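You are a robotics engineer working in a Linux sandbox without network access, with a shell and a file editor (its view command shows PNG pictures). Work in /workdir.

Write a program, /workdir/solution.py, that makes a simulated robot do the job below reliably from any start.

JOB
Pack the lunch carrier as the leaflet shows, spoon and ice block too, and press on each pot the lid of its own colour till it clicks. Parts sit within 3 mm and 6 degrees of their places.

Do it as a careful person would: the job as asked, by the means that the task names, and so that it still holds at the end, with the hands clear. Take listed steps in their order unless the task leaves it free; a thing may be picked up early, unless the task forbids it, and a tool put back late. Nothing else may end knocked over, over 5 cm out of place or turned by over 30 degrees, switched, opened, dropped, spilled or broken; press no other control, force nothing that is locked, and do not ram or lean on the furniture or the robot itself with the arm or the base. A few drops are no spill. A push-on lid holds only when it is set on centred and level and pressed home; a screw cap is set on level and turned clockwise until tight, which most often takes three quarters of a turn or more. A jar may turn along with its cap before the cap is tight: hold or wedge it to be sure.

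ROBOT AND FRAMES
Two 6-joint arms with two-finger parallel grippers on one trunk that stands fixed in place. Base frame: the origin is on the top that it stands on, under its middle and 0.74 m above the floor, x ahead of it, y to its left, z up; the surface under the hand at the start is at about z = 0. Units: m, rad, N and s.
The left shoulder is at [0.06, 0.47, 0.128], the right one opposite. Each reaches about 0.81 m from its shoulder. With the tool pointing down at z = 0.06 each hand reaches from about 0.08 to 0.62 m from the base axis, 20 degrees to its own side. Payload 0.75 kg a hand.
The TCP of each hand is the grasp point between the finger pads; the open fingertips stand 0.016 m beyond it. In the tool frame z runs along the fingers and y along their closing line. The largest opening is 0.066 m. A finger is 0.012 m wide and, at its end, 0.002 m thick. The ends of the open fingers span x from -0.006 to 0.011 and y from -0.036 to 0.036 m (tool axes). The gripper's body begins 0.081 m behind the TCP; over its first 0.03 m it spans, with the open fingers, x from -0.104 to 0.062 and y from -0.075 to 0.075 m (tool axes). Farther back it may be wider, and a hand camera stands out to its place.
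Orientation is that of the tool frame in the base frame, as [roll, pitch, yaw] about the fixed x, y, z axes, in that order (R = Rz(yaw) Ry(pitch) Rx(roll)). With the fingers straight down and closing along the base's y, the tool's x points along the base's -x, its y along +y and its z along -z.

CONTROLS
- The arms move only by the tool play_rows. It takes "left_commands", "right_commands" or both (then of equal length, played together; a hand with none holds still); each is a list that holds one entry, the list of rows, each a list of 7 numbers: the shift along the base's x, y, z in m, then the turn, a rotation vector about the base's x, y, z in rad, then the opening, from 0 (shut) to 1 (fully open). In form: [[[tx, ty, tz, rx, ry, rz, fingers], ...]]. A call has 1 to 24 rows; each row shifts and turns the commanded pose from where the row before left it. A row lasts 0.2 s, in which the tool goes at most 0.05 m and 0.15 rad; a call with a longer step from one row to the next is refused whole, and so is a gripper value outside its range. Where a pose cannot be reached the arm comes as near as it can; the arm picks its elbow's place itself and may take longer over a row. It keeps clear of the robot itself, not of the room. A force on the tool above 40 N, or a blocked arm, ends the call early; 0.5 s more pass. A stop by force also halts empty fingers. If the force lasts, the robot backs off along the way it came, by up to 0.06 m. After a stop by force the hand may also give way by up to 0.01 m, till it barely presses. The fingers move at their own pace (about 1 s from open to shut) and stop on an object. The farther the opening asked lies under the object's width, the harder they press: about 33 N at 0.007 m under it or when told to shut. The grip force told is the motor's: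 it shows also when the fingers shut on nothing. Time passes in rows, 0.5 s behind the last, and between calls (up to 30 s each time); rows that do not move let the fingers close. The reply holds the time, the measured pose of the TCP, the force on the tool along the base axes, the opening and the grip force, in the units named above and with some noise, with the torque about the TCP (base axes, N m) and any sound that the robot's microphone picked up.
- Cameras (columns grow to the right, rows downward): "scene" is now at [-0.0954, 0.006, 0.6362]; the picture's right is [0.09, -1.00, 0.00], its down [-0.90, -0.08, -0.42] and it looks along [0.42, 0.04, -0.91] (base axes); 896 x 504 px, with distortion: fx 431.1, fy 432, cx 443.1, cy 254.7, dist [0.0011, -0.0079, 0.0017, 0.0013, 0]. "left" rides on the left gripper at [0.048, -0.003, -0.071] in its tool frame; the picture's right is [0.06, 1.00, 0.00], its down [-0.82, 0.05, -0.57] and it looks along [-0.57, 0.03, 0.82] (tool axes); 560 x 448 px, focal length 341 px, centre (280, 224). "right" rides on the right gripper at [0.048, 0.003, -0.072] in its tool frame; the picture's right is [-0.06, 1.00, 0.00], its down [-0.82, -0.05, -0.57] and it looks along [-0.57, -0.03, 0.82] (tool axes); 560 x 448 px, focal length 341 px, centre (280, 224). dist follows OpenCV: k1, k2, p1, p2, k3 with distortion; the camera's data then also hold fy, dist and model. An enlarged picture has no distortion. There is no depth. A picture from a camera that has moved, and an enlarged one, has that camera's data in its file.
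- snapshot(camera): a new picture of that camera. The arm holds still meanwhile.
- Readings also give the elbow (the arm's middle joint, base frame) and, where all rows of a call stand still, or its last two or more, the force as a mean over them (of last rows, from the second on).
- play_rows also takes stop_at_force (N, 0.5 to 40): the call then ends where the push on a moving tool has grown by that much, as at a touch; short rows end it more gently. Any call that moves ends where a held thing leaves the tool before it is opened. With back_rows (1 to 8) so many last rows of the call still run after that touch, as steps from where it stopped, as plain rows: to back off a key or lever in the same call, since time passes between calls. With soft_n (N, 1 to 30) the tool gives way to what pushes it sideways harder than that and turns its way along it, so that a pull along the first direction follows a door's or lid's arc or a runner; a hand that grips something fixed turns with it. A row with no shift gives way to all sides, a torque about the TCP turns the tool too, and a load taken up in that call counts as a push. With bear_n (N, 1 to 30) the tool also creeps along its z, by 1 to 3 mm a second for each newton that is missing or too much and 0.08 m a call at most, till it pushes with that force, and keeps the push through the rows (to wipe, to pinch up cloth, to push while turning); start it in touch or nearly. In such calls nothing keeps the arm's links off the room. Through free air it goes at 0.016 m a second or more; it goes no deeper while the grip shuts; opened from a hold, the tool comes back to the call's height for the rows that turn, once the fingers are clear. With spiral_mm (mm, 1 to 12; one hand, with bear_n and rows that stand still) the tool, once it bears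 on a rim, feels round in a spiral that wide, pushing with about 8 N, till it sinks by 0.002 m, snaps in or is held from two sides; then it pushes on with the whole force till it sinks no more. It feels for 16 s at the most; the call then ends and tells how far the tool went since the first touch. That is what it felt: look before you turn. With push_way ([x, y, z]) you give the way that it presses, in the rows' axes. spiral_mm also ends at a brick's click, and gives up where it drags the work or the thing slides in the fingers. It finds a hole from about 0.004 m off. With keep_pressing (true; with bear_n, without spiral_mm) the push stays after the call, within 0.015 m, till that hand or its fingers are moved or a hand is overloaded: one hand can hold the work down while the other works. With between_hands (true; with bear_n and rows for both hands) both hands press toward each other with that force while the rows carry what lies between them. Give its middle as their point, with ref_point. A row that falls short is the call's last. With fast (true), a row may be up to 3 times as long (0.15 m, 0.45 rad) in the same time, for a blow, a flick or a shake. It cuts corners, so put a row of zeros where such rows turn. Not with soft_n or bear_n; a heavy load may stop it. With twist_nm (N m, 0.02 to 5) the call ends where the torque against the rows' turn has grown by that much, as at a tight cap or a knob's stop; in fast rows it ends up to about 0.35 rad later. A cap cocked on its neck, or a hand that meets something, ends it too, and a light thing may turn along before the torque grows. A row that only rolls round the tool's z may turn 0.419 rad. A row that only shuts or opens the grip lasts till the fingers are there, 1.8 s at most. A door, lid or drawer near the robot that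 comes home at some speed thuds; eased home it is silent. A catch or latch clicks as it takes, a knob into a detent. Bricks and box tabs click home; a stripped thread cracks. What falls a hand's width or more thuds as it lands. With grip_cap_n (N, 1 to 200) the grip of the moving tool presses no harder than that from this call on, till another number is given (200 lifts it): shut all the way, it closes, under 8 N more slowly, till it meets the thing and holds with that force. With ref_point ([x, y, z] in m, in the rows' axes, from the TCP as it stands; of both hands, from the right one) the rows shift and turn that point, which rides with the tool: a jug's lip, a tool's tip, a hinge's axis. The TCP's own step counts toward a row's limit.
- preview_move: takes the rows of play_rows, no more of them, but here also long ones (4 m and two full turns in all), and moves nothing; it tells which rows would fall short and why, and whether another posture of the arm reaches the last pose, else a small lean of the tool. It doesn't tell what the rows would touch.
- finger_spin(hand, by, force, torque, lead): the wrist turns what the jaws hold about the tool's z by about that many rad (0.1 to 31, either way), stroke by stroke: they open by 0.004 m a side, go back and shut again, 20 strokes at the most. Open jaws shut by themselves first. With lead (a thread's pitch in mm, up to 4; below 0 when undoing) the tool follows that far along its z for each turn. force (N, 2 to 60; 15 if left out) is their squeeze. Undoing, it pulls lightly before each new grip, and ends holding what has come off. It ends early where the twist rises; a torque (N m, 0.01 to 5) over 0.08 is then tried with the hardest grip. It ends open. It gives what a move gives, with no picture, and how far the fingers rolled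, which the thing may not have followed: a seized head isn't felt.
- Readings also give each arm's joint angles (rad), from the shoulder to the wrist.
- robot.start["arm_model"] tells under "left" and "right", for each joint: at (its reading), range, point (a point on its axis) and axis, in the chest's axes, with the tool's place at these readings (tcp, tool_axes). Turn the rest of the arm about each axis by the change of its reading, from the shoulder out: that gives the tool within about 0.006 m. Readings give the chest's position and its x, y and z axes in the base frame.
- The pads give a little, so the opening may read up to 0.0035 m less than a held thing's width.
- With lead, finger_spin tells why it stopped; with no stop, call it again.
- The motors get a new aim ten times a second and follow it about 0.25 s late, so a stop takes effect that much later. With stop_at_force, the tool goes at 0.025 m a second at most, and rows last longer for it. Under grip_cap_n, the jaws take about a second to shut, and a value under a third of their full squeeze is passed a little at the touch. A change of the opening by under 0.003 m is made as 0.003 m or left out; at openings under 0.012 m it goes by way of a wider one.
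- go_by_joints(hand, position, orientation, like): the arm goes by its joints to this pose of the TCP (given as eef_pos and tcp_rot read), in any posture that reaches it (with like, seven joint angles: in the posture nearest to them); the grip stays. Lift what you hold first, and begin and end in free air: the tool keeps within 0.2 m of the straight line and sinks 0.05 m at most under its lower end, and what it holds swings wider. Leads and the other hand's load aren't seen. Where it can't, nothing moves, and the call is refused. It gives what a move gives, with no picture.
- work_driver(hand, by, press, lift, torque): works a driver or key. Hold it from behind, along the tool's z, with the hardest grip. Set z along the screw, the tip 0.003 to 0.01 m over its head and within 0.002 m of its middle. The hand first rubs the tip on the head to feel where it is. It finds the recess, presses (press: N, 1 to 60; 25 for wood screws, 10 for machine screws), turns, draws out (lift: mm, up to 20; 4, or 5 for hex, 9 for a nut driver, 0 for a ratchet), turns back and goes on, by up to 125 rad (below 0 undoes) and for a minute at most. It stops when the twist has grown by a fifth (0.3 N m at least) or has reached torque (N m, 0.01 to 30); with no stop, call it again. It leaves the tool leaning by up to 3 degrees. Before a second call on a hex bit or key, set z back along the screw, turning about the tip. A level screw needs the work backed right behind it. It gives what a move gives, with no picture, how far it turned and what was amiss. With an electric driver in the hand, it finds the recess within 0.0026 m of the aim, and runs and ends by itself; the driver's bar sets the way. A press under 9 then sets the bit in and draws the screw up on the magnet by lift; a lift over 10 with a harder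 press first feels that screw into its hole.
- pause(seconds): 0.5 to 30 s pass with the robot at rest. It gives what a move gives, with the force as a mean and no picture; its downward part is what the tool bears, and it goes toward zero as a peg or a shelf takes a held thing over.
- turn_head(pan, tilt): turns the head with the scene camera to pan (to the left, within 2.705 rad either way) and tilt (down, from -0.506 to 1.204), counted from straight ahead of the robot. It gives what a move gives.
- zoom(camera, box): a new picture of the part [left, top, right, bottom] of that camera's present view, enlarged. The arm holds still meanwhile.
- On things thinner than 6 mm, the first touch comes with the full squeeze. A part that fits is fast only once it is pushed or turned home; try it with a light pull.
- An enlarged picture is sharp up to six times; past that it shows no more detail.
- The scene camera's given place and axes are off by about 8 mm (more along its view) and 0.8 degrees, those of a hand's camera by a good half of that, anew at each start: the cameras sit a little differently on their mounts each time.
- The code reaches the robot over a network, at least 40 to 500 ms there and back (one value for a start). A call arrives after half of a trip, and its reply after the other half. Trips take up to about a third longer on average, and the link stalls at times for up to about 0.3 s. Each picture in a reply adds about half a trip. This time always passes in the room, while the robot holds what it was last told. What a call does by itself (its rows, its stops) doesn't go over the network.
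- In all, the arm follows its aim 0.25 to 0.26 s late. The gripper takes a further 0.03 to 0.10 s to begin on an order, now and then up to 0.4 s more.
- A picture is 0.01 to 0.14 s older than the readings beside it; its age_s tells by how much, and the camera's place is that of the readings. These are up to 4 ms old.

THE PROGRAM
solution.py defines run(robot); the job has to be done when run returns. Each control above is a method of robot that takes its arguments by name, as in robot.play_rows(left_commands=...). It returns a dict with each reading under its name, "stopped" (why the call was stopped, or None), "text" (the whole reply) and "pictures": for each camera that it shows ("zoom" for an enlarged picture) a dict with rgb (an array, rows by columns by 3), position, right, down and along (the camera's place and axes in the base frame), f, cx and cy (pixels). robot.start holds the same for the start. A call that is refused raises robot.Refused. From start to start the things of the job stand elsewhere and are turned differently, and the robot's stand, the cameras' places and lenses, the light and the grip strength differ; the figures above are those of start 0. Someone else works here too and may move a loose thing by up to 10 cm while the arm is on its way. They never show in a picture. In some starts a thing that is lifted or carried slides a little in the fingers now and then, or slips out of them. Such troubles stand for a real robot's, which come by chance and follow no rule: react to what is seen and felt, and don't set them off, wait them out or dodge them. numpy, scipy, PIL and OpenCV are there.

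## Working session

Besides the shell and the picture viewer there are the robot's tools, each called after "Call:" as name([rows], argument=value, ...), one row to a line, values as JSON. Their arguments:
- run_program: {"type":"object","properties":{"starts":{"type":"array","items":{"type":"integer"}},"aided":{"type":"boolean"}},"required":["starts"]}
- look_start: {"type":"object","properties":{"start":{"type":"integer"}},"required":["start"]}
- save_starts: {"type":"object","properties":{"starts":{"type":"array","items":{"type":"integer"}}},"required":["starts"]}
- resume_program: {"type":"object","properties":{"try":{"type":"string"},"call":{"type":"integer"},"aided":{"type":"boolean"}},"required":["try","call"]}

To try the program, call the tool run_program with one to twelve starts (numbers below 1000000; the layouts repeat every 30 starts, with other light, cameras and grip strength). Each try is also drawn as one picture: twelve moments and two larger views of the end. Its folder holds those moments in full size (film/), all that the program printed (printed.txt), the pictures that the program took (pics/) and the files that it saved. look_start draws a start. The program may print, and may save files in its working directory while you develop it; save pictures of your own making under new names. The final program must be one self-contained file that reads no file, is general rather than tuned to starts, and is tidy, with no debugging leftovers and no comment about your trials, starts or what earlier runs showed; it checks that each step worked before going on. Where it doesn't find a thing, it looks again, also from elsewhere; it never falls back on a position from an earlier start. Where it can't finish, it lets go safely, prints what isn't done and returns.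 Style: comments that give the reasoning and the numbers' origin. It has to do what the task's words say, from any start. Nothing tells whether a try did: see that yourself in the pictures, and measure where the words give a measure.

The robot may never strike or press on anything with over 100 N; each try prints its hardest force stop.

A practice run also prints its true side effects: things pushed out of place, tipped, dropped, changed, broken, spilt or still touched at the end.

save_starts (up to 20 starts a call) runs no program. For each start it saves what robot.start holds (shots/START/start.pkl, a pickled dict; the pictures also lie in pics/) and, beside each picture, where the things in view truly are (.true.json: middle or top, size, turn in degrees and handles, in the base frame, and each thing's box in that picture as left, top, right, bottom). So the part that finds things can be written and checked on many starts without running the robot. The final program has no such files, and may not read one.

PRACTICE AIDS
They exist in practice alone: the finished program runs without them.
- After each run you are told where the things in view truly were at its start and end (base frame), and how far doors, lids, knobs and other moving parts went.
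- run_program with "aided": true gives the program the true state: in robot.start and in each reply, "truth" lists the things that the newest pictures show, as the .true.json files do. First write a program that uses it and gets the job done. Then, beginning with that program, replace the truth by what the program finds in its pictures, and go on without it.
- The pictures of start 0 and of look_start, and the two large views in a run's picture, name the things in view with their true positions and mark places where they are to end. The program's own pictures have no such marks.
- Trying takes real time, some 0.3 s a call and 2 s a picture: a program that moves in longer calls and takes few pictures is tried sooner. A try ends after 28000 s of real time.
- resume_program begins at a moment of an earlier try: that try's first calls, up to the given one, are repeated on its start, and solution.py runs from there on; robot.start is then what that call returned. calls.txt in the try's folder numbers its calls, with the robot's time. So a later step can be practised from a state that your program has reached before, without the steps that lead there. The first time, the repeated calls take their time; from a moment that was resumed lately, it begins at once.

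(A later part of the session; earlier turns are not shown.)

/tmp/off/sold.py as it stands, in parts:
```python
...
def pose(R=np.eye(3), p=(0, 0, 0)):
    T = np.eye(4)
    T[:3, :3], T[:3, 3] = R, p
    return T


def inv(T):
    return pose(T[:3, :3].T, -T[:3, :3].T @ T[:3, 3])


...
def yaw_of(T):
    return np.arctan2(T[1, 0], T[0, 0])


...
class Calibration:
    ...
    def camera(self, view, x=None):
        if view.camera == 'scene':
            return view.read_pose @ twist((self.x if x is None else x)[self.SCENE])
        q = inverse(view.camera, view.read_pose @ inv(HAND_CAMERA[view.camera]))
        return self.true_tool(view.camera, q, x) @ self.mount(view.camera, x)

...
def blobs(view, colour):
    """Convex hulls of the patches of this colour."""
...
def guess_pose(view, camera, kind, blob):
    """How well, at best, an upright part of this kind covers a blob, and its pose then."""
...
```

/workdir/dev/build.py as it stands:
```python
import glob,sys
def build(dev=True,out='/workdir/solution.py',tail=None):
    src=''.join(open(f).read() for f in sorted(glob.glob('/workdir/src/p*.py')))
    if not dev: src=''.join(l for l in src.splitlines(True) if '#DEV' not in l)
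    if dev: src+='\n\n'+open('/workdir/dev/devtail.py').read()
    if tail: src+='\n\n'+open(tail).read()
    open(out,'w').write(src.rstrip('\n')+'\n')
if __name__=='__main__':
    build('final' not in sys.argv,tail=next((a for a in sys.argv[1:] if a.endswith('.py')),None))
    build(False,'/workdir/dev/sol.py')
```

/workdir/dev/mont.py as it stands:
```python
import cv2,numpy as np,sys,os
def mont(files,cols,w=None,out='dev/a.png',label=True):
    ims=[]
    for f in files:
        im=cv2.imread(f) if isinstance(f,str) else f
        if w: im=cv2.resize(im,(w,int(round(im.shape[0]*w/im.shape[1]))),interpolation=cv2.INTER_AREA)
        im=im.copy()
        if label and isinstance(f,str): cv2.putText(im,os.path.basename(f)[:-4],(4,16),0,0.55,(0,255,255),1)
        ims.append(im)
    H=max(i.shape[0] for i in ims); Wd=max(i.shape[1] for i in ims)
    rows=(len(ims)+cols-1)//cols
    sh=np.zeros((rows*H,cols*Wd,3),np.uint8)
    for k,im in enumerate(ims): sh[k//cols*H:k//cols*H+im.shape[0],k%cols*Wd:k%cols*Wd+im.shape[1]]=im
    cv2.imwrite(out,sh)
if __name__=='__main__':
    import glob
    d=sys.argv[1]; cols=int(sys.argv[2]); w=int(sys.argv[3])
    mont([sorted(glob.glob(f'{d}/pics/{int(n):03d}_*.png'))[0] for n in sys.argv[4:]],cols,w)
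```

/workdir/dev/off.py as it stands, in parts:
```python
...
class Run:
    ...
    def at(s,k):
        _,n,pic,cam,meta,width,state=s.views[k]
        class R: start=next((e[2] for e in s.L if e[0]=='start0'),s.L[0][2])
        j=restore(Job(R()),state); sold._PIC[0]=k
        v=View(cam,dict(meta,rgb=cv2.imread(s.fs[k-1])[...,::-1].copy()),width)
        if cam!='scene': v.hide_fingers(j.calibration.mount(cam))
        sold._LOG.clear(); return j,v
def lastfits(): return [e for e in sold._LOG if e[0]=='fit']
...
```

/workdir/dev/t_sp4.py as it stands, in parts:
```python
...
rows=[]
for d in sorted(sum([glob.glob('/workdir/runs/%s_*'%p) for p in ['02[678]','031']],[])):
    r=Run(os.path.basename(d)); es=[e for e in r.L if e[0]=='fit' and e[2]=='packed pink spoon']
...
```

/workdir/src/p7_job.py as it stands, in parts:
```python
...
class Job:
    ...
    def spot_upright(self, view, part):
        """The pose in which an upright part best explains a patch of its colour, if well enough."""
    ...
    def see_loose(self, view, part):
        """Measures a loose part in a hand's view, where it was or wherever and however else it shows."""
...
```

Call:
resume_program(try="031_start243", call=341)

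```text
start 243: the program ran to its end; ended at 826 s after 120 calls; force stops 0; side effects: none; picture: runs/032_start243/film.png
truly, at the start (base frame, m): lunch carrier middle [0.306, -0.1, 0.014], turned -90.0 degrees; carrot pot middle [0.308, 0.126, 0.022], turned -113.0 degrees; pea pot middle [0.311, 0.226, 0.022], turned -146.0 degrees; plum pot middle [0.104, 0.093, 0.022], turned -121.0 degrees; mango pot middle [0.396, 0.281, 0.022], turned 120.0 degrees; beetroot pot middle [0.111, -0.152, 0.022], turned 138.0 degrees; ice block middle [0.173, 0.285, 0.032], turned 33.0 degrees; feeding spoon middle [0.394, -0.549, 0.006], turned 22.0 degrees; orange pot lid middle [0.326, -0.325, 0.007], turned 100.0 degrees; green pot lid middle [0.057, -0.283, 0.007], turned -17.0 degrees; purple pot lid middle [0.167, -0.302, 0.007], turned -95.0 degrees; yellow pot lid middle [0.235, -0.523, 0.007], turned 105.0 degrees; red pot lid middle [0.479, -0.387, 0.007], turned -67.0 degrees; leaflet middle [0.524, -0.098, 0.133], turned -90.0 degrees
truly, at the end (base frame, m): lunch carrier middle [0.307, -0.099, 0.014], turned -90.0 degrees; carrot pot middle [0.367, -0.02, 0.032], turned -180.0 degrees; pea pot middle [0.369, -0.099, 0.032], turned -180.0 degrees; plum pot middle [0.369, -0.179, 0.032], turned -180.0 degrees; mango pot middle [0.288, -0.018, 0.032], turned 90.0 degrees; beetroot pot middle [0.288, -0.1, 0.032], turned -180.0 degrees; ice block middle [0.288, -0.179, 0.042], turned -90.0 degrees; feeding spoon middle [0.225, -0.094, 0.024], turned -90.0 degrees; orange pot lid middle [0.367, -0.02, 0.052], turned -180.0 degrees; green pot lid middle [0.369, -0.099, 0.052], turned 0.0 degrees; purple pot lid middle [0.369,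 -0.179, 0.052], turned -90.0 degrees; yellow pot lid middle [0.288, -0.018, 0.052], turned 180.0 degrees; red pot lid middle [0.288, -0.1, 0.052], turned 90.0 degrees
the pink spoon does not sit in its place
the pink spoon does not sit in its place
The carrier is packed.
real 199 cpu 25 pics 32
```

```bash
cd /workdir; grep -v -E "audit .* lid|packed .* lid" runs/032_start243/dev.txt | cut -c1-170 | head -75; python dev/show2.py 4 400 032_243:3,4,5,6,7,8,9,10,11,12,13,14
```

```text
[1]   mv r n2 dq [-4 -2  8 -1 -7 -6] miss [ 0.9 -1.6 -1.4] [ 1 -2  3] F [-0.4  0.5 -3.2] 
[2]   mv r n22 dq [-4 -7  9  3  1  0] miss [-2.6 -0.3 -0.4] [ 2  3 -5] F [-0.4  0.5 -3.3] 
[4]   fit carrier pic1 0.63 n76 d [ 0.3 -0.1  0.1] [ 0  0 -1]
[4] survey 0 True []
[7]   fit carrier pic3 0.86 n456 d [-0.4 -0.  -0.1] [-1  0 -1]
[7]   fit packed pink spoon pic3 1.00 n105 d [10.7  2.7 -0. ] [ 0  0 83]
[7] audit pink spoon [10.7  2.7 -0.   0.1 -0.2 82.8]
[8]   mv r n22 dq [  0   8 -17  -4   9   5] miss [1.9 2.5 1.8] [-2 -3 -4] F [-2.9 -4.2 -0.6] 
[9]   mv r n2 dq [ -2   4   4   7   0 -14] miss [-1.2 -0.9 -2.7] [-4  9  9] F [0.1 0.6 2.2] 
[10]   fit carrier pic4 0.73 n156 d [ 0.   0.4 -0.3] [0 0 2]
[10]   fit packed pink spoon pic4 0.79 n104 d [8.1 0.9 0.1] [ 0  0 38]
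[10] packed pink spoon [ 8.1  0.9  0.1 -0.  -0.2 37.5]
[10] TROUBLE the pink spoon does not sit in its place
[11]   mv r n2 dq [ -8 -12   7   1  -8  -4] miss [ 2.4 -1.5  2.5] [12 -5 -4] F [ 1.   0.2 -3.3] 
[12]   mv r n22 dq [-3 -5  8 -1  3 -5] miss [-2.7 -0.5 -0.9] [0 7 2] F [-0.3  0.9 -2.6] 
[15]   fit carrier pic6 0.86 n456 d [-0.1 -0.1 -0. ] [-1  0 -1]
[15] MOVE pink spoon right 0.98 -8 [ 0.214 -0.121  0.018]
[16]   mv r n21 dq [ -3  10 -10   2   2  -4] miss [ 1.9  1.8 -0.6] [-1  2  1] F [0.3 0.1 3.2] 
[17]   mv r n2 dq [ 0  2 -4 -2  4  4] miss [0.5 0.3 0.2] [-2  0 -3] F [-0.3  1.7  2.7] 
[18]   fit pink spoon pic7 0.96 n132 d [ 1.8 -0.4  7.1] [  -7 -155   -8]
[18] search pink spoon [(121, 10, 215, -130, 24), (110, 9, 214, -130, 24), (109, 9, 214, -130, 25), (100, 12, 215, -129, 23), (96, 9, 214, -130, 25)]
[19]   mv r n6 dq [-2 -4  3  2 -2 -3] miss [ 0.1 -0.5  0.9] [4 0 1] F [-2.  -5.2 -0.8] 
[20]   mv r n2 dq [-2 -2  6  0 -5 -3] miss [ 0.3 -1.1 -0.8] [2 0 0] F [0.3 1.1 1.5] 
[21]   fit pink spoon pic8 0.98 n138 d [2.4 0.3 1. ] [-6 43 -2]
[21] search pink spoon [(122, 7, 214, -132, 26), (122, 7, 214, -132, 26), (122, 7, 214, -132, 26), (122, 7, 214, -132, 26), (122, 9, 215, -131, 25)]
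[22]   mv r n6 dq [-2  4 -6  2  3  3] miss [ 1.2  0.8 -0.2] [ 0  2 -6] F [0.8 1.3 2.5] 
[23] picked pink spoon 0.0129 [ 1.2  1.2  0.6 -1.3 -0.1 -2.5]
[24]   mv r n9 dq [  4 -12  10  -2  -6  -3] miss [-1.6 -1.1  1.7] [ 6 -6  7] F [-0.1  1.2 -3.6] 
[25]   mv r n2 dq [-4  2  2  1  1  4] miss [ 0.9 -1.3 -1.3] [-4  4 -9] F [3.1 6.6 0. ] 
[26]   fit held pink spoon pic9 0.96 n134 d [-0.6 -0.  -0.8] [0 7 0]
[26]   fit carrier pic9 0.81 n43 d [2.2 3.3 0.5] [ 4 -2 -5]
[27]   mv r n3 dq [-3  1 -3  4  2 -7] miss [0.2 0.6 0.6] [3 3 4] F [ 3.9  4.8 -0.4] 
[28]   fit held pink spoon pic10 1.00 n139 d [-0.4  0.1 -0.4] [ 0  6 -2]
[28]   fit carrier pic10 0.71 n94 d [-1.4 -2.4 -1. ] [-5  0  1]
[29]   mv r n3 dq [ 4  1  2 -3 -4  3] miss [-1.2  0.8 -0.9] [ 0 -2  2] F [-2.6 -4.2 -1. ] 
[30]   mv r n6 dq [-2  3 -2  1  3  3] miss [ 0.3 -0.1 -0.5] [-2  3 -5] F [1.1 1.1 1.6] 
[31]   fit held pink spoon pic11 0.99 n139 d [-0.5 -0.1 -0.6] [0 5 0]
[31]   fit carrier pic11 0.76 n64 d [-2.2  0.7 -0.2] [ 2 -1  1]
[32]   mv r n2 dq [-3  0 -2 -3  1  2] miss [ 1.5 -0.3  0.4] [-1 -2 -3] F [-0.2 -3.   0.6] 
[33]   mv r n2 dq [-3  5 -1  1  4 -6] miss [ 0.4 -1.1 -1.7] [-6  4  3] F [-0.2  1.5  2.3] 
[34]   mv r n1 dq [ 6  0 -4 -3 -2  8] miss [-0.9  2.2  1.2] [ 4 -4 -1] F [ 0.2 -0.4  1.4] 
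[35]   mv r n1 dq [-2 -2  0  4 -4 -3] miss [0.5 0.9 1. ] [ 7  0 -1] F [-0.2 -1.5  1.1] 
[36]   mv r n1 dq [-1 -1  1  0  1 -1] miss [ 0.1 -0.6  0.2] [-1  1  0] F [ 0.1  1.6 -0.5] 
[36] hover [ 0.1 -0.6  1.2 -0.7  0.7 -0. ]
[37]   TEXT stopped in row 5 (right hand): the force on the tool changed by as much as was asked
[37]   mv r n4 dq [-2  9  4 -5  3  1] miss [-0.1 -3.3 -4.7] [-16   4   0] F [2.  1.1 0. ] STOP
[38]   TEXT stopped in row 4 (right hand): the force on the tool changed by as much as was asked
[38]   mv r n3 dq [-3 10  3 -3  5  0] miss [-0.1 -3.2 -4.8] [-17   6   0] F [0.5 1.  0.3] STOP
[39]   TEXT stopped in row 4 (right hand): the force on the tool changed by as much as was asked
[39]   mv r n3 dq [-3  9  5 -2  3 -1] miss [-0.2 -3.3 -4.7] [-15   6   0] F [-0.6 -0.4  0.9] STOP
[40]   mv r n3 dq [-3  9  4 -1  3 -4] miss [-0.3 -3.2 -4.8] [-15   7   2] F [-0.3 -0.3 12. ] 
[40] down [ -0.3  -3.2  -1.8 -14.9   7.    1.7] [-0.3 -0.3 12. ]
[42]   mv r n8 dq [ 1 -6 -1  0  4 14] miss [-0.7 -0.3  2.5] [  3   1 -13] F [ 3.6  5.7 -0.7] 
[43]   fit carrier pic12 0.83 n147 d [-0.3  0.7 -0.7] [ 0 -6  2]
[43]   fit packed pink spoon pic12 0.95 n109 d [-5.4  1.3  0.2] [ 0  0 -3]
[43] packed pink spoon [-5.4  1.3  0.2 -0.   0.1 -3.3]
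[43] TROUBLE the pink spoon does not sit in its place
[43] MOVE pink spoon right 1.24 0 [ 0.213 -0.119  0.018]
[44]   mv r n2 dq [ -4  -1   3   0  -4 -10] miss [ 1.2 -1.  -0.4] [ 2 -2  6] F [ 0.1  0.8 -3.9] 
[47]   mv r n52 dq [ 1 -9  8  2 -9  1] miss [-0.4  0.4  2. ] [ 6 -3 -1] F [-2.9 -5.3 -0.8] 
[48]   mv r n2 dq [ 1  5 -4  0  7 -1] miss [-0.4 -0.1 -1. ] [-7  3  2] F [0.2 0.9 2.8] 
[49]   fit pink spoon pic13 0.94 n105 d [-4.1  0.7  3.3] [-11  10   0]
[49] search pink spoon [(84, 1, 215, -108, 22), (84, 1, 215, -108, 22), (82, 4, 214, -105, 27), (82, 4, 214, -105, 27), (80, 2, 215, -110, 20)]
[50]   mv r n6 dq [ 0 -4 -6  0 -1  3] miss [1.2 2.2 3.1] [10 -5 -3] F [0.7 1.7 3. ] 
[51]   mv r n1 dq [ 0  1  1 -2  1  1] miss [-0.  -0.5 -0.5] [-3  0  0] F [0.2 0.1 1.6] 
[52]   fit pink spoon pic14 0.94 n101 d [-0.7  0.1 -0.7] [  9 -26   1]
[52] search pink spoon [(80, 1, 215, -108, 20), (80, 1, 215, -108, 20), (80, 1, 215, -109, 20), (80, 1, 215, -109, 20), (79, 1, 215, -108, 20)]
[53]   mv r n4 dq [ -2   3  -6   2   0 -11] miss [1.2 1.3 0.1] [3 1 7] F [1.  1.7 3. ] 
[54] picked pink spoon 0.0129 [2.2 1.  0.6 4.5 2.8 3.3]
[55]   mv r n9 dq [ 1 -9  6  1 -6  0] miss [-0.8 -0.1  1.7] [ 8 -3  2] F [ 0.3  0.5 -4.7] 
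[56]   mv r n2 dq [ 4  1  1 -4  3  1] miss [-1.  -0.6 -0.7] [-6 -2  4] F [3.7 5.9 0.2] 
[57]   fit held pink spoon pic15 1.00 n141 d [ 0.1 -0.1 -1.1] [ 0 -1  1]
[57]   fit carrier pic15 0.79 n44 d [ 1.1  0.3 -1.1] [ 3 -5  0]
[58]   mv r n4 dq [ 0  1 -1  0 -5  1] miss [0.9 1.2 0.4] [ 6 -3 -1] F [-3.  -6.2 -1. ] 
[59]   fit held pink spoon pic16 0.99 n137 d [ 0.2 -0.  -0.3] [ 0 -2  2]
```

View /workdir/runs/032_start243/film.png

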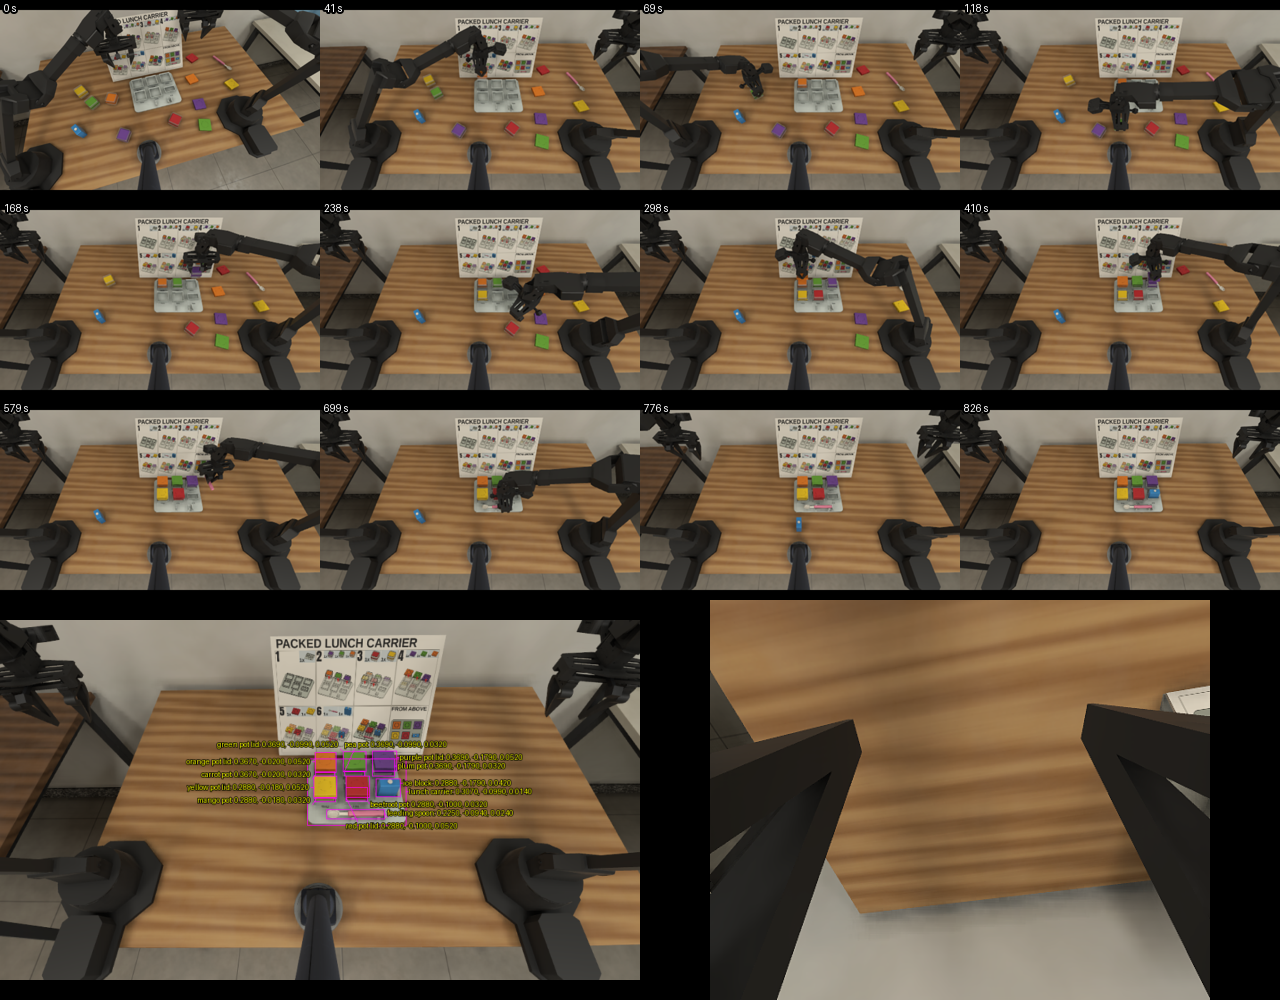

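```bash
cd /workdir; grep -v -E "audit .* lid|packed .* lid" runs/032_start243/dev.txt | cut -c1-170 | sed -n 76,96p
```

```text
[59]   fit carrier pic16 0.84 n83 d [-0.2  0.5  0.1] [ 1 -1  0]
[60]   mv r n4 dq [1 1 0 0 5 3] miss [-0.9 -0.6 -0.1] [-4  3 -2] F [ 3.8  5.9 -0.3] 
[61]   mv r n6 dq [ 1  6 -7  2 -1  3] miss [ 0.3  2.2 -0.3] [ 3  1 -3] F [0.2 1.1 2.7] 
[62]   fit held pink spoon pic17 0.99 n141 d [ 0.2  0.  -0.4] [ 0  0 -1]
[62]   fit carrier pic17 0.97 n68 d [0.9 0.7 0. ] [ 1 -3 -1]
[63]   mv r n2 dq [ 0  2 -7 -3  5 -4] miss [1.1 0.9 0.9] [-1 -2  5] F [0.2 1.5 2.1] 
[64]   mv r n1 dq [-3 -2  0  7  1 -4] miss [-0.1  0.1  0.9] [ 4  5 -2] F [-1.3 -2.3  0.2] 
[64] hover [-0.1  0.1 -2.1  3.8  4.9 -2.2]
[65]   TEXT stopped in row 5 (right hand): the force on the tool changed by as much as was asked
[65]   mv r n4 dq [ 0 10  2 -5 -5  7] miss [ 0.4 -0.9 -4.2] [-8  0 -5] F [-0.1  0.3  0.8] STOP
[66]   TEXT stopped in row 3 (right hand): the force on the tool changed by as much as was asked
[66]   mv r n2 dq [-1  9  2 -1 -6  4] miss [ 0.3 -0.8 -4.2] [-6  2 -5] F [1.5 1.6 1.4] STOP
[67]   TEXT stopped in row 3 (right hand): the force on the tool changed by as much as was asked
[67]   mv r n2 dq [-1  9  2 -1 -6  4] miss [ 0.3 -0.8 -4.2] [-6  2 -5] F [0.  0.1 0.9] STOP
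[68]   TEXT stopped in row 3 (right hand): the force on the tool changed by as much as was asked
[68]   mv r n2 dq [-1 10  1 -1 -3  4] miss [ 0.3 -0.9 -4.2] [-8  3 -5] F [0.9 0.8 0.8] STOP
[68] down [ 0.3 -0.9 -1.2 -7.6  2.7 -4.7] [0.9 0.8 0.8]
[70]   mv r n7 dq [ -4 -10   4   4  -2  -3] miss [ 0.5 -0.7  3.1] [ 9  0 -2] F [ 0.8 -0.2 -3.4] 
[71]   fit carrier pic18 0.85 n85 d [ 0.5 -0.4 -0.4] [ 0 -2 -2]
[71]   fit packed pink spoon pic18 0.91 n91 d [1.1 1.3 0.1] [0 0 1]
[71] packed pink spoon [ 1.1  1.3  0.1 -0.  -0.1  1.3]
```

View /workdir/dev/a.png

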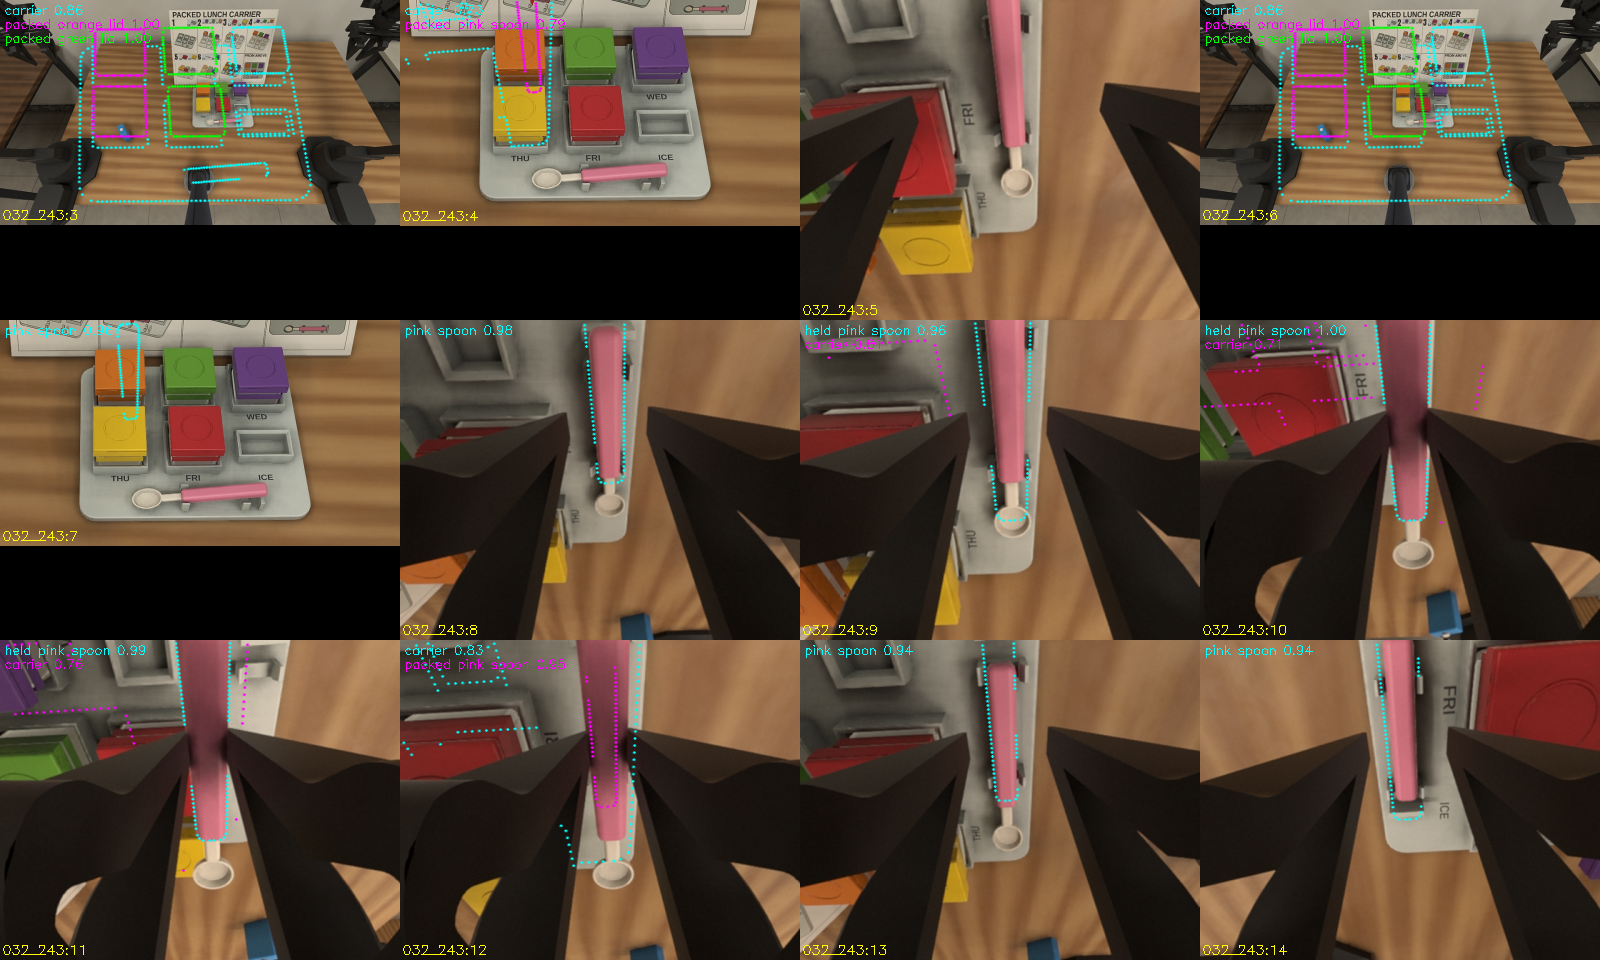

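```bash
cd /workdir; cat > dev/t_sp5.py <<'E'
from off import *
import glob
np.set_printoptions(linewidth=220,suppress=True)
for d in sorted(sum([glob.glob('/workdir/runs/%s_*'%p) for p in ['02[678]','031']],[])):
    r=Run(os.path.basename(d)); k=min(k for k,e in r.views.items() if e[3]=='scene')
    j,v=r.at(k+2); old=[p for p in j.parts if p.kind=='spoon'][0].pose.copy(); parts=j.parts
    j,v=r.at(k); j.parts=parts; sp=[p for p in parts if p.kind=='spoon'][0]
    cam=j.calibration.camera(v); sc=sorted([round(guess_pose(v,cam,'spoon',b)[0],2) for b in blobs(v,'pink')])[::-1]
    T=j.spot_upright(v,sp); out=[]; done=set()
    for e in r.L:
        if e[0]=='fit' and e[2]=='pink spoon' and e[3] not in done and e[3]<=len(r.fs) and len(done)<3:
            done.add(e[3]); j2,v2=r.at(e[3]); s2=[p for p in j2.parts if p.kind=='spoon'][0]; b=s2.pose.copy()
            try: j2.see_loose(v2,s2); out.append('%.2f>%.2f %5.1f'%(e[5],lastfits()[-1][5],1e3*(inv(b)@s2.pose)[0,3]))
            except Trouble as t: out.append('%.2f>lost'%e[5])
    print(os.path.basename(d).replace('start',''),sc[:3],None if T is None else round(np.degrees(yaw_of(inv(old)@T))),' | '.join(out))
E
cd dev; time python t_sp5.py
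```

```text
026_1 [0.78, 0.31] 0 0.93>1.00  -1.1 | 0.98>1.00   2.6
026_2 [0.76, 0.32] 0 1.00>0.99  -0.8 | 1.00>1.00  -1.5 | 0.97>0.98   0.4
026_3 [0.75] 5 0.99>1.00   0.2 | 1.00>1.00   1.7
026_5 [0.77] 0 1.00>0.99   0.9 | 1.00>1.00   1.5
026_6 [0.77] 0 1.00>1.00  -0.7 | 1.00>1.00   0.2
026_7 [0.69, 0.43, 0.35] 0 1.00>1.00  -3.1 | 1.00>1.00  -1.6 | 0.99>0.97  -3.3
027_10 [0.74] 0 0.99>0.99   0.3 | 1.00>1.00   2.3
027_2 [0.75, 0.32] 0 1.00>1.00   0.5 | 1.00>1.00  -1.0
027_3 [0.76] 0 0.98>1.00   0.5 | 1.00>1.00   1.3
027_5 [0.79] 0 1.00>1.00   0.9 | 1.00>1.00   1.3
027_8 [0.81] 0 1.00>1.00  -0.3 | 1.00>1.00   1.6 | 0.91>0.90   2.5
027_9 [0.76] 0 1.00>1.00  -1.5 | 1.00>1.00  -0.4
028_222 [0.8, 0.33, 0.3] 0 1.00>1.00  -0.9 | 1.00>1.00  -0.3 | 0.98>0.96  -2.2
028_223 [0.76, 0.29] 0 1.00>1.00  -3.7 | 1.00>1.00  -2.3 | 0.98>0.99  -3.1
028_224 [0.82] 5 0.99>1.00  -0.0 | 0.99>1.00   2.6
028_225 [0.79] 0 0.90>1.00  -5.4 | 0.95>0.99   1.4
028_226 [0.72] 0 0.92>0.99   9.3 | 0.99>0.99   4.4
028_227 [0.73, 0.42] 0 0.99>0.96   1.0 | 1.00>1.00   2.3
028_228 [0.8, 0.31] 0 1.00>1.00   3.8 | 0.99>0.99   1.6
028_229 [0.78] 0 0.99>1.00   1.6 | 0.94>1.00   2.0
028_230 [0.78] 0 0.99>0.99  -0.9 | 1.00>1.00  -1.6
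028_231 [0.83] 0 0.68>0.99  -7.3 | 0.60>1.00   1.8
028_232 [0.7] 0 0.92>0.97   0.1 | 0.92>0.98   2.6
028_233 [0.84, 0.29] 0 0.99>0.99  -0.1 | 1.00>1.00   2.1
031_234 [0.74, 0.5, 0.31] 0 0.93>1.00  -1.4 | 0.96>1.00   0.6
031_235 [0.72] 0 1.00>1.00   2.0 | 1.00>1.00  -1.2 | 0.99>0.98  -2.8
031_236 [0.79, 0.3, 0.26] 0 0.99>1.00  -1.5 | 1.00>1.00   1.7 | 0.96>0.96  -0.7
031_237 [0.82] 0 0.98>1.00  -3.3 | 0.99>1.00   2.4
031_238 [0.77] 0 0.00>1.00   0.1 | 1.00>1.00  -1.7 | 0.99>1.00  -1.3
031_239 [0.77] 0 0.71>0.99  -6.7 | 0.86>0.99   3.4
031_240 [0.77] 0 0.97>1.00  -1.8 | 0.98>1.00   2.1
031_241 [0.76, 0.31] 0 0.96>0.99   1.1 | 0.99>0.99   1.9
031_242 [0.73, 0.31, 0.28] 0 1.00>0.99  -0.6 | 1.00>1.00  -1.0 | 1.00>1.00  -0.5
031_243 [0.82] 0 0.89>1.00   9.4 | 0.94>1.00   8.6 | 0.94>1.00   1.2
031_244 [0.77, 0.31] 0 0.99>0.99   0.8 | 0.98>0.98   1.1
031_245 [0.77] 0 1.00>0.94   3.0 | 1.00>1.00   1.7
real	0m32.479s
user	0m29.431s
sys	0m0.790s
```

```bash
cd /workdir; cat src/p0_geom.py src/p5_plan.py; cat dev/build.py
```

```text
"""Pack the lunch carrier as its leaflet shows: pots, their lids, the spoon and the ice block.

The arms' readings are off by millimetres and degrees, while a pot has about 1 mm of play in its
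well. So everything is measured in pictures: outlines of known shapes are fitted to the edges seen.
The fits to the carrier and to the fingers also feed a Kalman filter that learns each arm's errors.
Units are m, rad and N. A pose is a 4 x 4 matrix, in the base frame unless its name says otherwise.
"""
from collections import namedtuple
from copy import copy
from itertools import product

import cv2
import numpy as np


class Trouble(Exception):
    """A step did not work out; it may be tried again after a fresh look."""


class Amiss(Trouble):
    """A part is not where the plan has it, but it has just been measured: only the plan must change."""


# ---------------------------------------------------------------- poses

def pose(R=np.eye(3), p=(0, 0, 0)):
    T = np.eye(4)
    T[:3, :3], T[:3, 3] = R, p
    return T


def inv(T):
    return pose(T[:3, :3].T, -T[:3, :3].T @ T[:3, 3])


def apply(T, points):
    return np.asarray(points) @ T[:3, :3].T + T[:3, 3]


def rx(a):
    c, s = np.cos(a), np.sin(a)
    return np.array([[1, 0, 0], [0, c, -s], [0, s, c]])


def ry(a):
    c, s = np.cos(a), np.sin(a)
    return np.array([[c, 0, s], [0, 1, 0], [-s, 0, c]])


def rz(a):
    c, s = np.cos(a), np.sin(a)
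    return np.array([[c, -s, 0], [s, c, 0], [0, 0, 1]])


def flat(x, y, yaw=0.0, z=0.0):
    """Pose of something that stands level."""
    return pose(rz(yaw), (x, y, z))


def raised(T, dz):
    return flat(0, 0, 0, dz) @ T


def yaw_of(T):
    return np.arctan2(T[1, 0], T[0, 0])


def lean_of(T):
    return np.arccos(np.clip(T[2, 2], -1, 1))


def wrap(a, period=2 * np.pi):
    return (a + period / 2) % period - period / 2


def rotvec(R):
    axis = np.array([R[2, 1] - R[1, 2], R[0, 2] - R[2, 0], R[1, 0] - R[0, 1]]) / 2
    sine, cosine = np.linalg.norm(axis), (np.trace(R) - 1) / 2
    if sine > 1e-6:
        return axis * np.arctan2(sine, cosine) / sine
    return axis if cosine > 0 else cv2.Rodrigues(R.copy())[0].ravel()


def twist(x):
    """Pose from a shift and a rotation vector."""
    return pose(cv2.Rodrigues(np.array(x[3:], float))[0], x[:3])


def untwist(T):
    return np.r_[T[:3, 3], rotvec(T[:3, :3])]


def spread(shift, turn):
    """Covariance of a twist from standard deviations (one for all axes, or one per axis)."""
    return np.diag(np.r_[np.ones(3) * shift, np.ones(3) * turn] ** 2)


# ---------------------------------------------------------------- the arms' kinematics

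# Link lengths and joint ranges are those of robot.start["arm_model"]. The six angles used here
# are waist, shoulder, elbow, forearm roll, wrist pitch and spin.
SIDE = {'left': 1, 'right': -1}
UPPER_ARM, ELBOW_BEND, FOREARM, WRIST_TO_TCP = np.hypot(0.3, 0.06), np.arctan2(0.06, 0.3), 0.3, 0.1997
JOINT_LOW = np.array([-3.05, -1.81, 0.2, -3.05, 0.0, -3.05])    # the elbow is straight at 0.2
JOINT_HIGH = np.array([3.05, 1.22, 3.10, 3.05, 2.19, 3.05])
TOOL_DOWN = np.diag([-1.0, 1.0, -1.0])
FINGERTIP = np.array([0.0035, 0.0, 0.0165])     # middle of the fingers' ends, tool frame
FULL_OPENING = 0.066
# Nominal camera poses in the tool frame; the true ones are learnt from the fingers' outlines.
HAND_CAMERA = {'left': twist([0.0476, -0.0028, -0.0713, -0.4902, -0.4619, 1.4595]),
               'right': twist([0.0474, 0.0028, -0.0718, -0.4692, -0.4980, 1.5745])}


def shoulder(hand):
    return np.array([0.06, 0.47 * SIDE[hand], 0.128])


def links(hand, q):
    """Elbow, wrist and tool pose at these joint angles."""
    waist = rz(q[0])
    elbow = shoulder(hand) + waist @ ry(q[1] + ELBOW_BEND)[:, 2] * UPPER_ARM
    forearm = waist @ ry(q[1] + q[2])
    wrist = elbow + forearm[:, 2] * FOREARM
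    R = forearm @ rz(q[3]) @ ry(q[4]) @ rz(q[5])
    return elbow, wrist, pose(R, wrist + R[:, 2] * WRIST_TO_TCP)


def forward(hand, q):
    return links(hand, q)[2]


def inverse(hand, T):
    """Joint angles, elbow up, for a tool pose; out of reach the elbow comes out straight."""
    d = T[:3, 3] - T[:3, 2] * WRIST_TO_TCP - shoulder(hand)
    span = np.linalg.norm(d)
    waist, slope = np.arctan2(d[1], d[0]), np.arctan2(np.hypot(d[0], d[1]), d[2])
    above = np.arccos(min(1, (UPPER_ARM ** 2 + span ** 2 - FOREARM ** 2) / (2 * UPPER_ARM * span)))
    below = np.arccos(min(1, (FOREARM ** 2 + span ** 2 - UPPER_ARM ** 2) / (2 * FOREARM * span)))
    lift = slope - above - ELBOW_BEND
    W = (rz(waist) @ ry(slope + below)).T @ T[:3, :3]
    return np.array([waist, lift, slope + below - lift, np.arctan2(W[1, 2], W[0, 2]),
                     np.arccos(np.clip(W[2, 2], -1, 1)), np.arctan2(W[2, 1], -W[2, 0])])


def tool_pose(position, heading, tilt=0.0):
    """Tool pointing down, its camera looking toward heading, the fingertips tilted that way."""
    return pose(rz(heading) @ ry(-tilt) @ TOOL_DOWN, position)


def heading_of(T):
    return np.arctan2(-T[0, 1], T[1, 1])


# ---------------------------------------------------------------- choosing grasps and ways

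CARRY_HEIGHT = 0.09     # underside of what is carried: well over the ice block in its well, at 0.075
RELEASE_GAP = 0.014     # how much wider than a part the fingers open
# How high the fingertips take an upright part: clear of the top and of a well's rim.
GRIP_HEIGHT = {'pot': 0.022, 'lid': 0.004, 'ice block': 0.038, 'spoon': 0.003}
# Tilting the tool about its closing line keeps the part level and gains up to 0.1 m of reach.
TILTS = np.radians([0, 8, -8, 15, -15, 22, -22, 29, 38])

Grasp = namedtuple('Grasp', 'hand tool width')      # tool: the tool's pose in the part's frame
Move = namedtuple('Move', 'cost grasp target')      # target: where the part is to go
NO_MOVE = Move(np.inf, None, None)
# In the costs of moves: what a second pick and place is worth; about where the fingers begin to brush
# other things; and where they cannot get in at all.
DETOUR, CRAMPED, HOPELESS = 2.0, 5.0, 14.0


def cheapest(moves):
    return min(moves, key=lambda move: move.cost, default=NO_MOVE)


def dearer(move, extra):
    return move._replace(cost=move.cost + extra)


def opening_for(width):
    return min(FULL_OPENING, width + RELEASE_GAP)


def grasp_of(kind, T, hand, quarter, tilt, slide=0.0, shallow=False):
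    """A grasp from above on a part that lies as at T; None if the pads would not meet two of its sides."""
    frame, half = resting(kind, T)
    height = GRIP_HEIGHT[kind] if upright(T) else max(0.003, half[2] - 0.004)
    height = max(height, 2 * half[2] - 0.016 if shallow else 0) + 0.004 * abs(tilt)
    tool = frame @ flat(0, 0, quarter * np.pi / 2) @ tool_pose((slide, 0, height), 0, tilt) @ pose(p=-FINGERTIP)
    width = 2 * half[1 - quarter % 2]
    return Grasp(hand, tool, width) if width < 0.06 and abs(tool[2, 1]) < 0.5 else None


def backed_off(tool, kind, T, gap, aside=0.0):
    """From a grasp on a part at T, back along the fingers till their tips are `gap` over its top."""
    back = (heights(kind, T).max() + gap - apply(tool, FINGERTIP)[2]) / max(-tool[2, 2], 0.7)
    return tool @ pose(p=(aside, 0, -back))


def look_pose(tool, kind, T):
    """Where the camera has a part in the middle of its free view, and some of its surroundings."""
    return backed_off(tool, kind, T, 0.045, 0.015)


def finger_points(opening):
    """Corners of the fingers' cross-sections (z, x from, x to, thickness), tool frame."""
    sections = ((0.0165, -0.003, 0.009, 0.002), (0.006, -0.006, 0.011, 0.006), (-0.004, -0.01, 0.013, 0.011),
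                (-0.014, -0.013, 0.015, 0.016), (-0.026, -0.018, 0.017, 0.021), (-0.04, -0.023, 0.02, 0.028),
                (-0.06, -0.026, 0.026, 0.038))
    return np.array([[x, side * (opening / 2 + y), z] for z, x0, x1, thick in sections
                     for x in (x0, x1) for y in (0, thick) for side in (-1, 1)])


# Within the bounds that the task gives, the gripper's body is a cross: the fingers' rail, a bracket
# on one side of it and the camera on the other. The wrist follows.
BODY_POINTS = np.array([*product((-0.036, 0, 0.036), np.linspace(-0.078, 0.078, 7), (-0.075, -0.12)),
                        *product((-0.106, -0.07), (-0.03, 0, 0.03), (-0.081, -0.135)),
                        *product((0.04, 0.066), (-0.016, 0.016), (-0.063, -0.095)),
                        *product((-0.04, 0.04), (-0.04, 0.04), (-0.165,))])
# The robot's own feet, as wide as it keeps clear of them, and the mast of its head, which leans
# back. Round things: x, y, radius, top.
ROBOT_ROUND = ([(0, 0, 0.055, 0.05)] +
               [(0.06, y, radius, top) for y in (-0.47, 0.47) for radius, top in ((0.118, 0.066), (0.06, 0.17))])
ROBOT_SOLIDS = (placed(pose(ry(-0.3)), [box(0.033, 0.033, 0, 0.6)]) +
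                [box(0.08, 0.05, 0, 0.08, -0.06, y) for y in (-0.47, 0.47)])


class Obstacles:
    """The robot's own parts and some boxes, for asking how far points are from them; and the tool
    poses to shun, because something has gone wrong there."""

    def __init__(self, solids, shunned):
        solids, self.shunned = ROBOT_SOLIDS + solids, shunned
        self.R = np.array([b.pose[:3, :3] for b in solids])
        self.middles, self.halves = np.array([b.pose[:3, 3] for b in solids]), np.array([b.half for b in solids])
        self.round = np.array(ROBOT_ROUND)

    def bears(self, kind, T):
        """How likely it is, from 0 to 1, that a part lies at pose T: resting on something, and not sunk in it."""
        points = apply(T, CORNERS[kind])
        gap = min(self.distance(points), points[:, 2].min())
        depth = -self.distance((points + points.mean(axis=0)) / 2)     # lids and wells are hollow: only a core counts
        return np.exp(-(max(0, gap, depth - 0.003) / 0.008) ** 2)

    def distance(self, points):
        beyond = np.abs((points - self.middles[:, None]) @ self.R) - self.halves[:, None]
        boxes = np.linalg.norm(np.maximum(beyond, 0), axis=2) + np.minimum(beyond.max(axis=2), 0)
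        radial = np.linalg.norm(points[:, :2] - self.round[:, None, :2], axis=2) - self.round[:, 2:3]
        return min(boxes.min(), np.maximum(radial, points[:, 2] - self.round[:, 3:]).min())


def shortfall(value, fine, least):
    """A cost: 0 down to a fine value, 1 at the least that will do, and steep from there on."""
    x = max(0.0, (fine - value) / (fine - least))
    return x * x + 20 * max(0.0, x - 1)


def strain(q):
    """Cost of a posture. Near full stretch the arm does not settle; near a straight wrist the
    forearm would have to whirl."""
    margins = np.minimum(q - JOINT_LOW, JOINT_HIGH - q)
    if margins.min() < 0.04 or margins[2] < 0.15 or abs(q[3]) > 1.4:
        return np.inf
    return (shortfall(margins[2], 0.65, 0.25) + shortfall(q[4], 0.6, 0.3) +
            shortfall(margins[[1, 4, 5]].min(), 0.25, 0.08))


def crowding(hand, q, tool, opening, obstacles):
    """Cost of the room that is left round the fingers, the gripper's body and the forearm."""
    elbow, wrist, _ = links(hand, q)
    body = apply(tool, BODY_POINTS)
    arm = np.linspace(wrist, elbow, 6)[:-1]
    return (shortfall(obstacles.distance(apply(tool, finger_points(opening))), 0.012, 0.002) +
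            shortfall(min(obstacles.distance(body), body[:, 2].min()), 0.025, 0.008) +
            shortfall(obstacles.distance(arm), 0.07, 0.045))


def holding_cost(calibration, kind, T, grasp, obstacles):
    """Cost of taking or leaving a part at pose T with this grasp."""
    tool = T @ grasp.tool
    poses = [tool, look_pose(tool, kind, T), raised(tool, max(0.02, CARRY_HEIGHT - heights(kind, T).min()))]
    joints = [calibration.joints_for(grasp.hand, p) for p in poses]
    cost = max(strain(q) for q in joints) + 0.04 * abs(joints[0][5])
    if np.isfinite(cost):
        cost += max(crowding(grasp.hand, q, p, opening_for(grasp.width), obstacles) for q, p in zip(joints, poses))
        near = np.repeat([0.03, 0.35], 3)
        cost += 1.5 * sum(np.linalg.norm(untwist(inv(failed) @ tool) / near) < 1 for failed in obstacles.shunned)
    return cost


def hands_near(T):
    return [hand for hand in SIDE if np.linalg.norm(T[:3, 3] - shoulder(hand)) < 0.75]


def grasp_options(calibration, kind, T, obstacles):
    """The cheapest grasp on a part at pose T, with its cost, in each class of grasps. Those of one
    class differ only by the part's symmetry. The spoon can also be taken off its handle's middle."""
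    options, classes = {}, 4 // SYMMETRY[kind] if upright(T) else 4
    slides = (0, -0.014, 0.014) if kind == 'spoon' else (0,)
    for hand, quarter, tilt, slide in product(hands_near(T), range(4), TILTS, slides):
        grasp, key = grasp_of(kind, T, hand, quarter, tilt, slide), (hand, quarter % classes, tilt, slide)
        if grasp:
            cost = holding_cost(calibration, kind, T, grasp, obstacles) + (tilt / 0.5) ** 2 + 10 * abs(slide)
            if cost < options.get(key, (np.inf,))[0]:
                options[key] = cost, grasp
    return options


def best_move(at_source, at_target, target):
    """The cheapest grasp that serves at both ends."""
    return cheapest(Move(cost + at_target[key][0], grasp, target @ at_target[key][1].tool @ inv(grasp.tool))
                    for key, (cost, grasp) in at_source.items() if key in at_target)


def free_spots(kind, T, obstacles, hands, most):
    """Poses on the bare top, with 25 mm of room round it, for a part that lies as at T; first those
    that these hands reach best, at 0.4 m from their shoulders."""
    def stretch(place):
        return max(abs(np.linalg.norm(shoulder(hand)[:2] - place) - 0.4) for hand in hands) + 0.2 * abs(place[0] - 0.25)
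    spots, lying = [], inv(resting(kind, T)[0])
    for x, y in sorted(product(np.arange(0.0, 0.52, 0.03), np.arange(-0.54, 0.55, 0.03)), key=stretch):
        for yaw in np.arange(0, 2 * np.pi / (SYMMETRY[kind] if upright(T) else 1) - 0.01, np.pi / 6):
            if obstacles.distance(apply(flat(x, y, yaw) @ lying, CORNERS[kind])) > 0.025:
                spots.append(flat(x, y, yaw) @ lying)
        if len(spots) >= most:
            break
    return spots


def put_aside(calibration, kind, grasp, attitude, obstacles):
    """The best move to some free spot for a part that is held so and is to come down in this attitude."""
    places = {tuple(spot[:2, 3]) for spot in free_spots(kind, np.eye(4), obstacles, [grasp.hand], 120)}
    lying = landed(kind, attitude[:3, :3])
    targets = [flat(x, y, yaw) @ lying for x, y in places for yaw in np.arange(0, 2 * np.pi, np.pi / 6)]
    return cheapest(Move(holding_cost(calibration, kind, T, grasp, obstacles) +
                         shortfall(obstacles.distance(apply(T, CORNERS[kind])), 0.06, 0.02), grasp, T) for T in targets)


def lift_out(calibration, kind, T, obstacles):
    """The best move for a part from among other things to a free spot; it may be taken by an end or by its top."""
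    (frame, half), moves, best = resting(kind, T), [], NO_MOVE
    tilts = np.radians(range(-45, 46, 15))
    for hand, quarter, tilt, end, shallow in product(hands_near(T), range(4), tilts, (0, -0.55, 0.55), (False, True)):
        grasp = grasp_of(kind, T, hand, quarter, tilt, end * half[quarter % 2], shallow)
        if grasp:
            # The fingers find most room, and the camera the best view, from straight above.
            forward, _, down = (T @ grasp.tool)[2, :3]
            awkward = 4 * (1 + down) + 2 * max(0, forward) + abs(end) + 0.3 * shallow
            moves.append(Move(holding_cost(calibration, kind, T, grasp, obstacles) + awkward, grasp, None))
    for move in sorted(moves, key=lambda move: move.cost)[:12]:
        if move.cost < best.cost:
            best = cheapest([best, dearer(put_aside(calibration, kind, move.grasp, inv(frame), obstacles), move.cost)])
    return best


def quarter_turns(calibration, kind, T, obstacles):
    """Moves that turn a part that lies as at T toward upright: taken with the tool tilted one way, it is
    put on a free spot with the tool tilted the other. Their costs leave out the taking."""
    moves = []
    for hand, quarter, way, tilt in product(SIDE, range(4), (-1, 1), np.radians([31, 38, 45, 52])):
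        grasp = grasp_of(kind, T, hand, quarter, way * tilt)
        if grasp:
            turned = tool_pose((0, 0, 0), 0, way * (tilt - np.pi / 2)) @ inv(grasp.tool)
            if lean_of(turned) < lean_of(T) - 1:
                # Tilted forward, the camera looks along the top and can hardly tell how far off the part is.
                awkward = 8 * (tilt - np.pi / 4) ** 2 + (way > 0)
                moves.append(dearer(put_aside(calibration, kind, grasp, turned, obstacles), awkward))
    return [move for move in moves if move.cost < HOPELESS]


def plan_move(calibration, kind, source, target, obstacles):
    """The next move for a part: to its target or, if it lies tumbled, to right it. If no one grasp
    serves well for that, to a spot on the top where it can be taken anew, mostly by the other hand."""
    if perched(kind, source) and not upright(source):
        return lift_out(calibration, kind, source, obstacles)
    at_source = grasp_options(calibration, kind, source, obstacles)
    at_target = grasp_options(calibration, kind, target, obstacles) if upright(source) else at_source
    turns = [] if upright(source) else quarter_turns(calibration, kind, source, obstacles)

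    def direct(T, options):
        if upright(T):
            return best_move(options, at_target, target)
        return cheapest(dearer(turn, holding_cost(calibration, kind, T, turn.grasp, obstacles)) for turn in turns)
    best = direct(source, at_source)
    if best.cost > DETOUR and at_source and at_target:
        hands = [min(options.values(), key=lambda option: option[0])[1].hand for options in (at_source, at_target)]
        for spot in free_spots(kind, source, obstacles, hands, 90):
            at_spot = grasp_options(calibration, kind, spot, obstacles)
            first = dearer(best_move(at_source, at_spot, spot), DETOUR)
            if first.cost < best.cost:
                best = cheapest([best, dearer(first, direct(spot, at_spot).cost)])
    if best.cost > CRAMPED and perched(kind, source):
        best = cheapest([best, dearer(lift_out(calibration, kind, source, obstacles), DETOUR)])
    return best


def straight(a, b, step=0.03):
    """Poses on the straight way from a to b, without a."""
    turn = rotvec(b[:3, :3] @ a[:3, :3].T)
    count = 1 + int(max(np.linalg.norm(b[:3, 3] - a[:3, 3]) / step, np.linalg.norm(turn) / 0.12))
    return [pose(cv2.Rodrigues(turn * t)[0] @ a[:3, :3], a[:3, 3] + (b[:3, 3] - a[:3, 3]) * t)
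            for t in np.linspace(0, 1, count + 1)[1:]]


def sweep(calibration, hand, a, b, obstacles, opening, load=None):
    """Poses on a way from a to b that swings round the shoulder and turns the tool the way its spin
    joint allows. If need be the way bulges inward or upward. load: points of what is held, tool frame."""
    ends = []
    for T in (a, b):
        x, y, z = T[:3, 3] - shoulder(hand)
        bearing, heading = np.arctan2(y, x), heading_of(T)
        spin = calibration.joints_for(hand, T)[5]
        rest = rotvec(rz(-heading) @ T[:3, :3] @ TOOL_DOWN)
        ends.append(np.r_[bearing, np.hypot(x, y), z, wrap(heading - bearing + spin) - spin, rest])
    change = ends[1] - ends[0]
    count = 2 + int(max(np.linalg.norm(change[:3] * [0.55, 1, 1]) / 0.035, abs(change[0] + change[3]) / 0.13))
    best = np.inf, None
    for inward, upward in product((0, 0.04, 0.1, 0.18), (0, 0.06)):
        way, cost = [], inward + 3 * upward
        for t in np.linspace(0, 1, count + 1)[1:]:
            bearing, radius, z, heading, *rest = ends[0] + change * t
            bulge = min(1.0, 1.5 * np.sin(np.pi * t))
            radius, z = radius - min(inward * bulge, max(0, radius - 0.25)), z + upward * bulge
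            way.append(pose(rz(bearing + heading) @ cv2.Rodrigues(np.array(rest))[0] @ TOOL_DOWN,
                            shoulder(hand) + (radius * np.cos(bearing), radius * np.sin(bearing), z)))
        for T in way[:-1]:
            q = calibration.joints_for(hand, T)
            cost += (0.3 * min(strain(q), 300) + crowding(hand, q, T, opening, obstacles)) / 3
            if load is not None:
                cost += shortfall(obstacles.distance(apply(T, load)), 0.025, 0.014) / 3
        if cost < best[0]:
            best = cost, way
        if best[0] < 0.05 + inward:
            break
    return best[1]


import glob,sys
def build(dev=True,out='/workdir/solution.py',tail=None):
    src=''.join(open(f).read() for f in sorted(glob.glob('/workdir/src/p*.py')))
    if not dev: src=''.join(l for l in src.splitlines(True) if '#DEV' not in l)
    if dev: src+='\n\n'+open('/workdir/dev/devtail.py').read()
    if tail: src+='\n\n'+open(tail).read()
    open(out,'w').write(src.rstrip('\n')+'\n')
if __name__=='__main__':
    build('final' not in sys.argv,tail=next((a for a in sys.argv[1:] if a.endswith('.py')),None))
    build(False,'/workdir/dev/sol.py')
```

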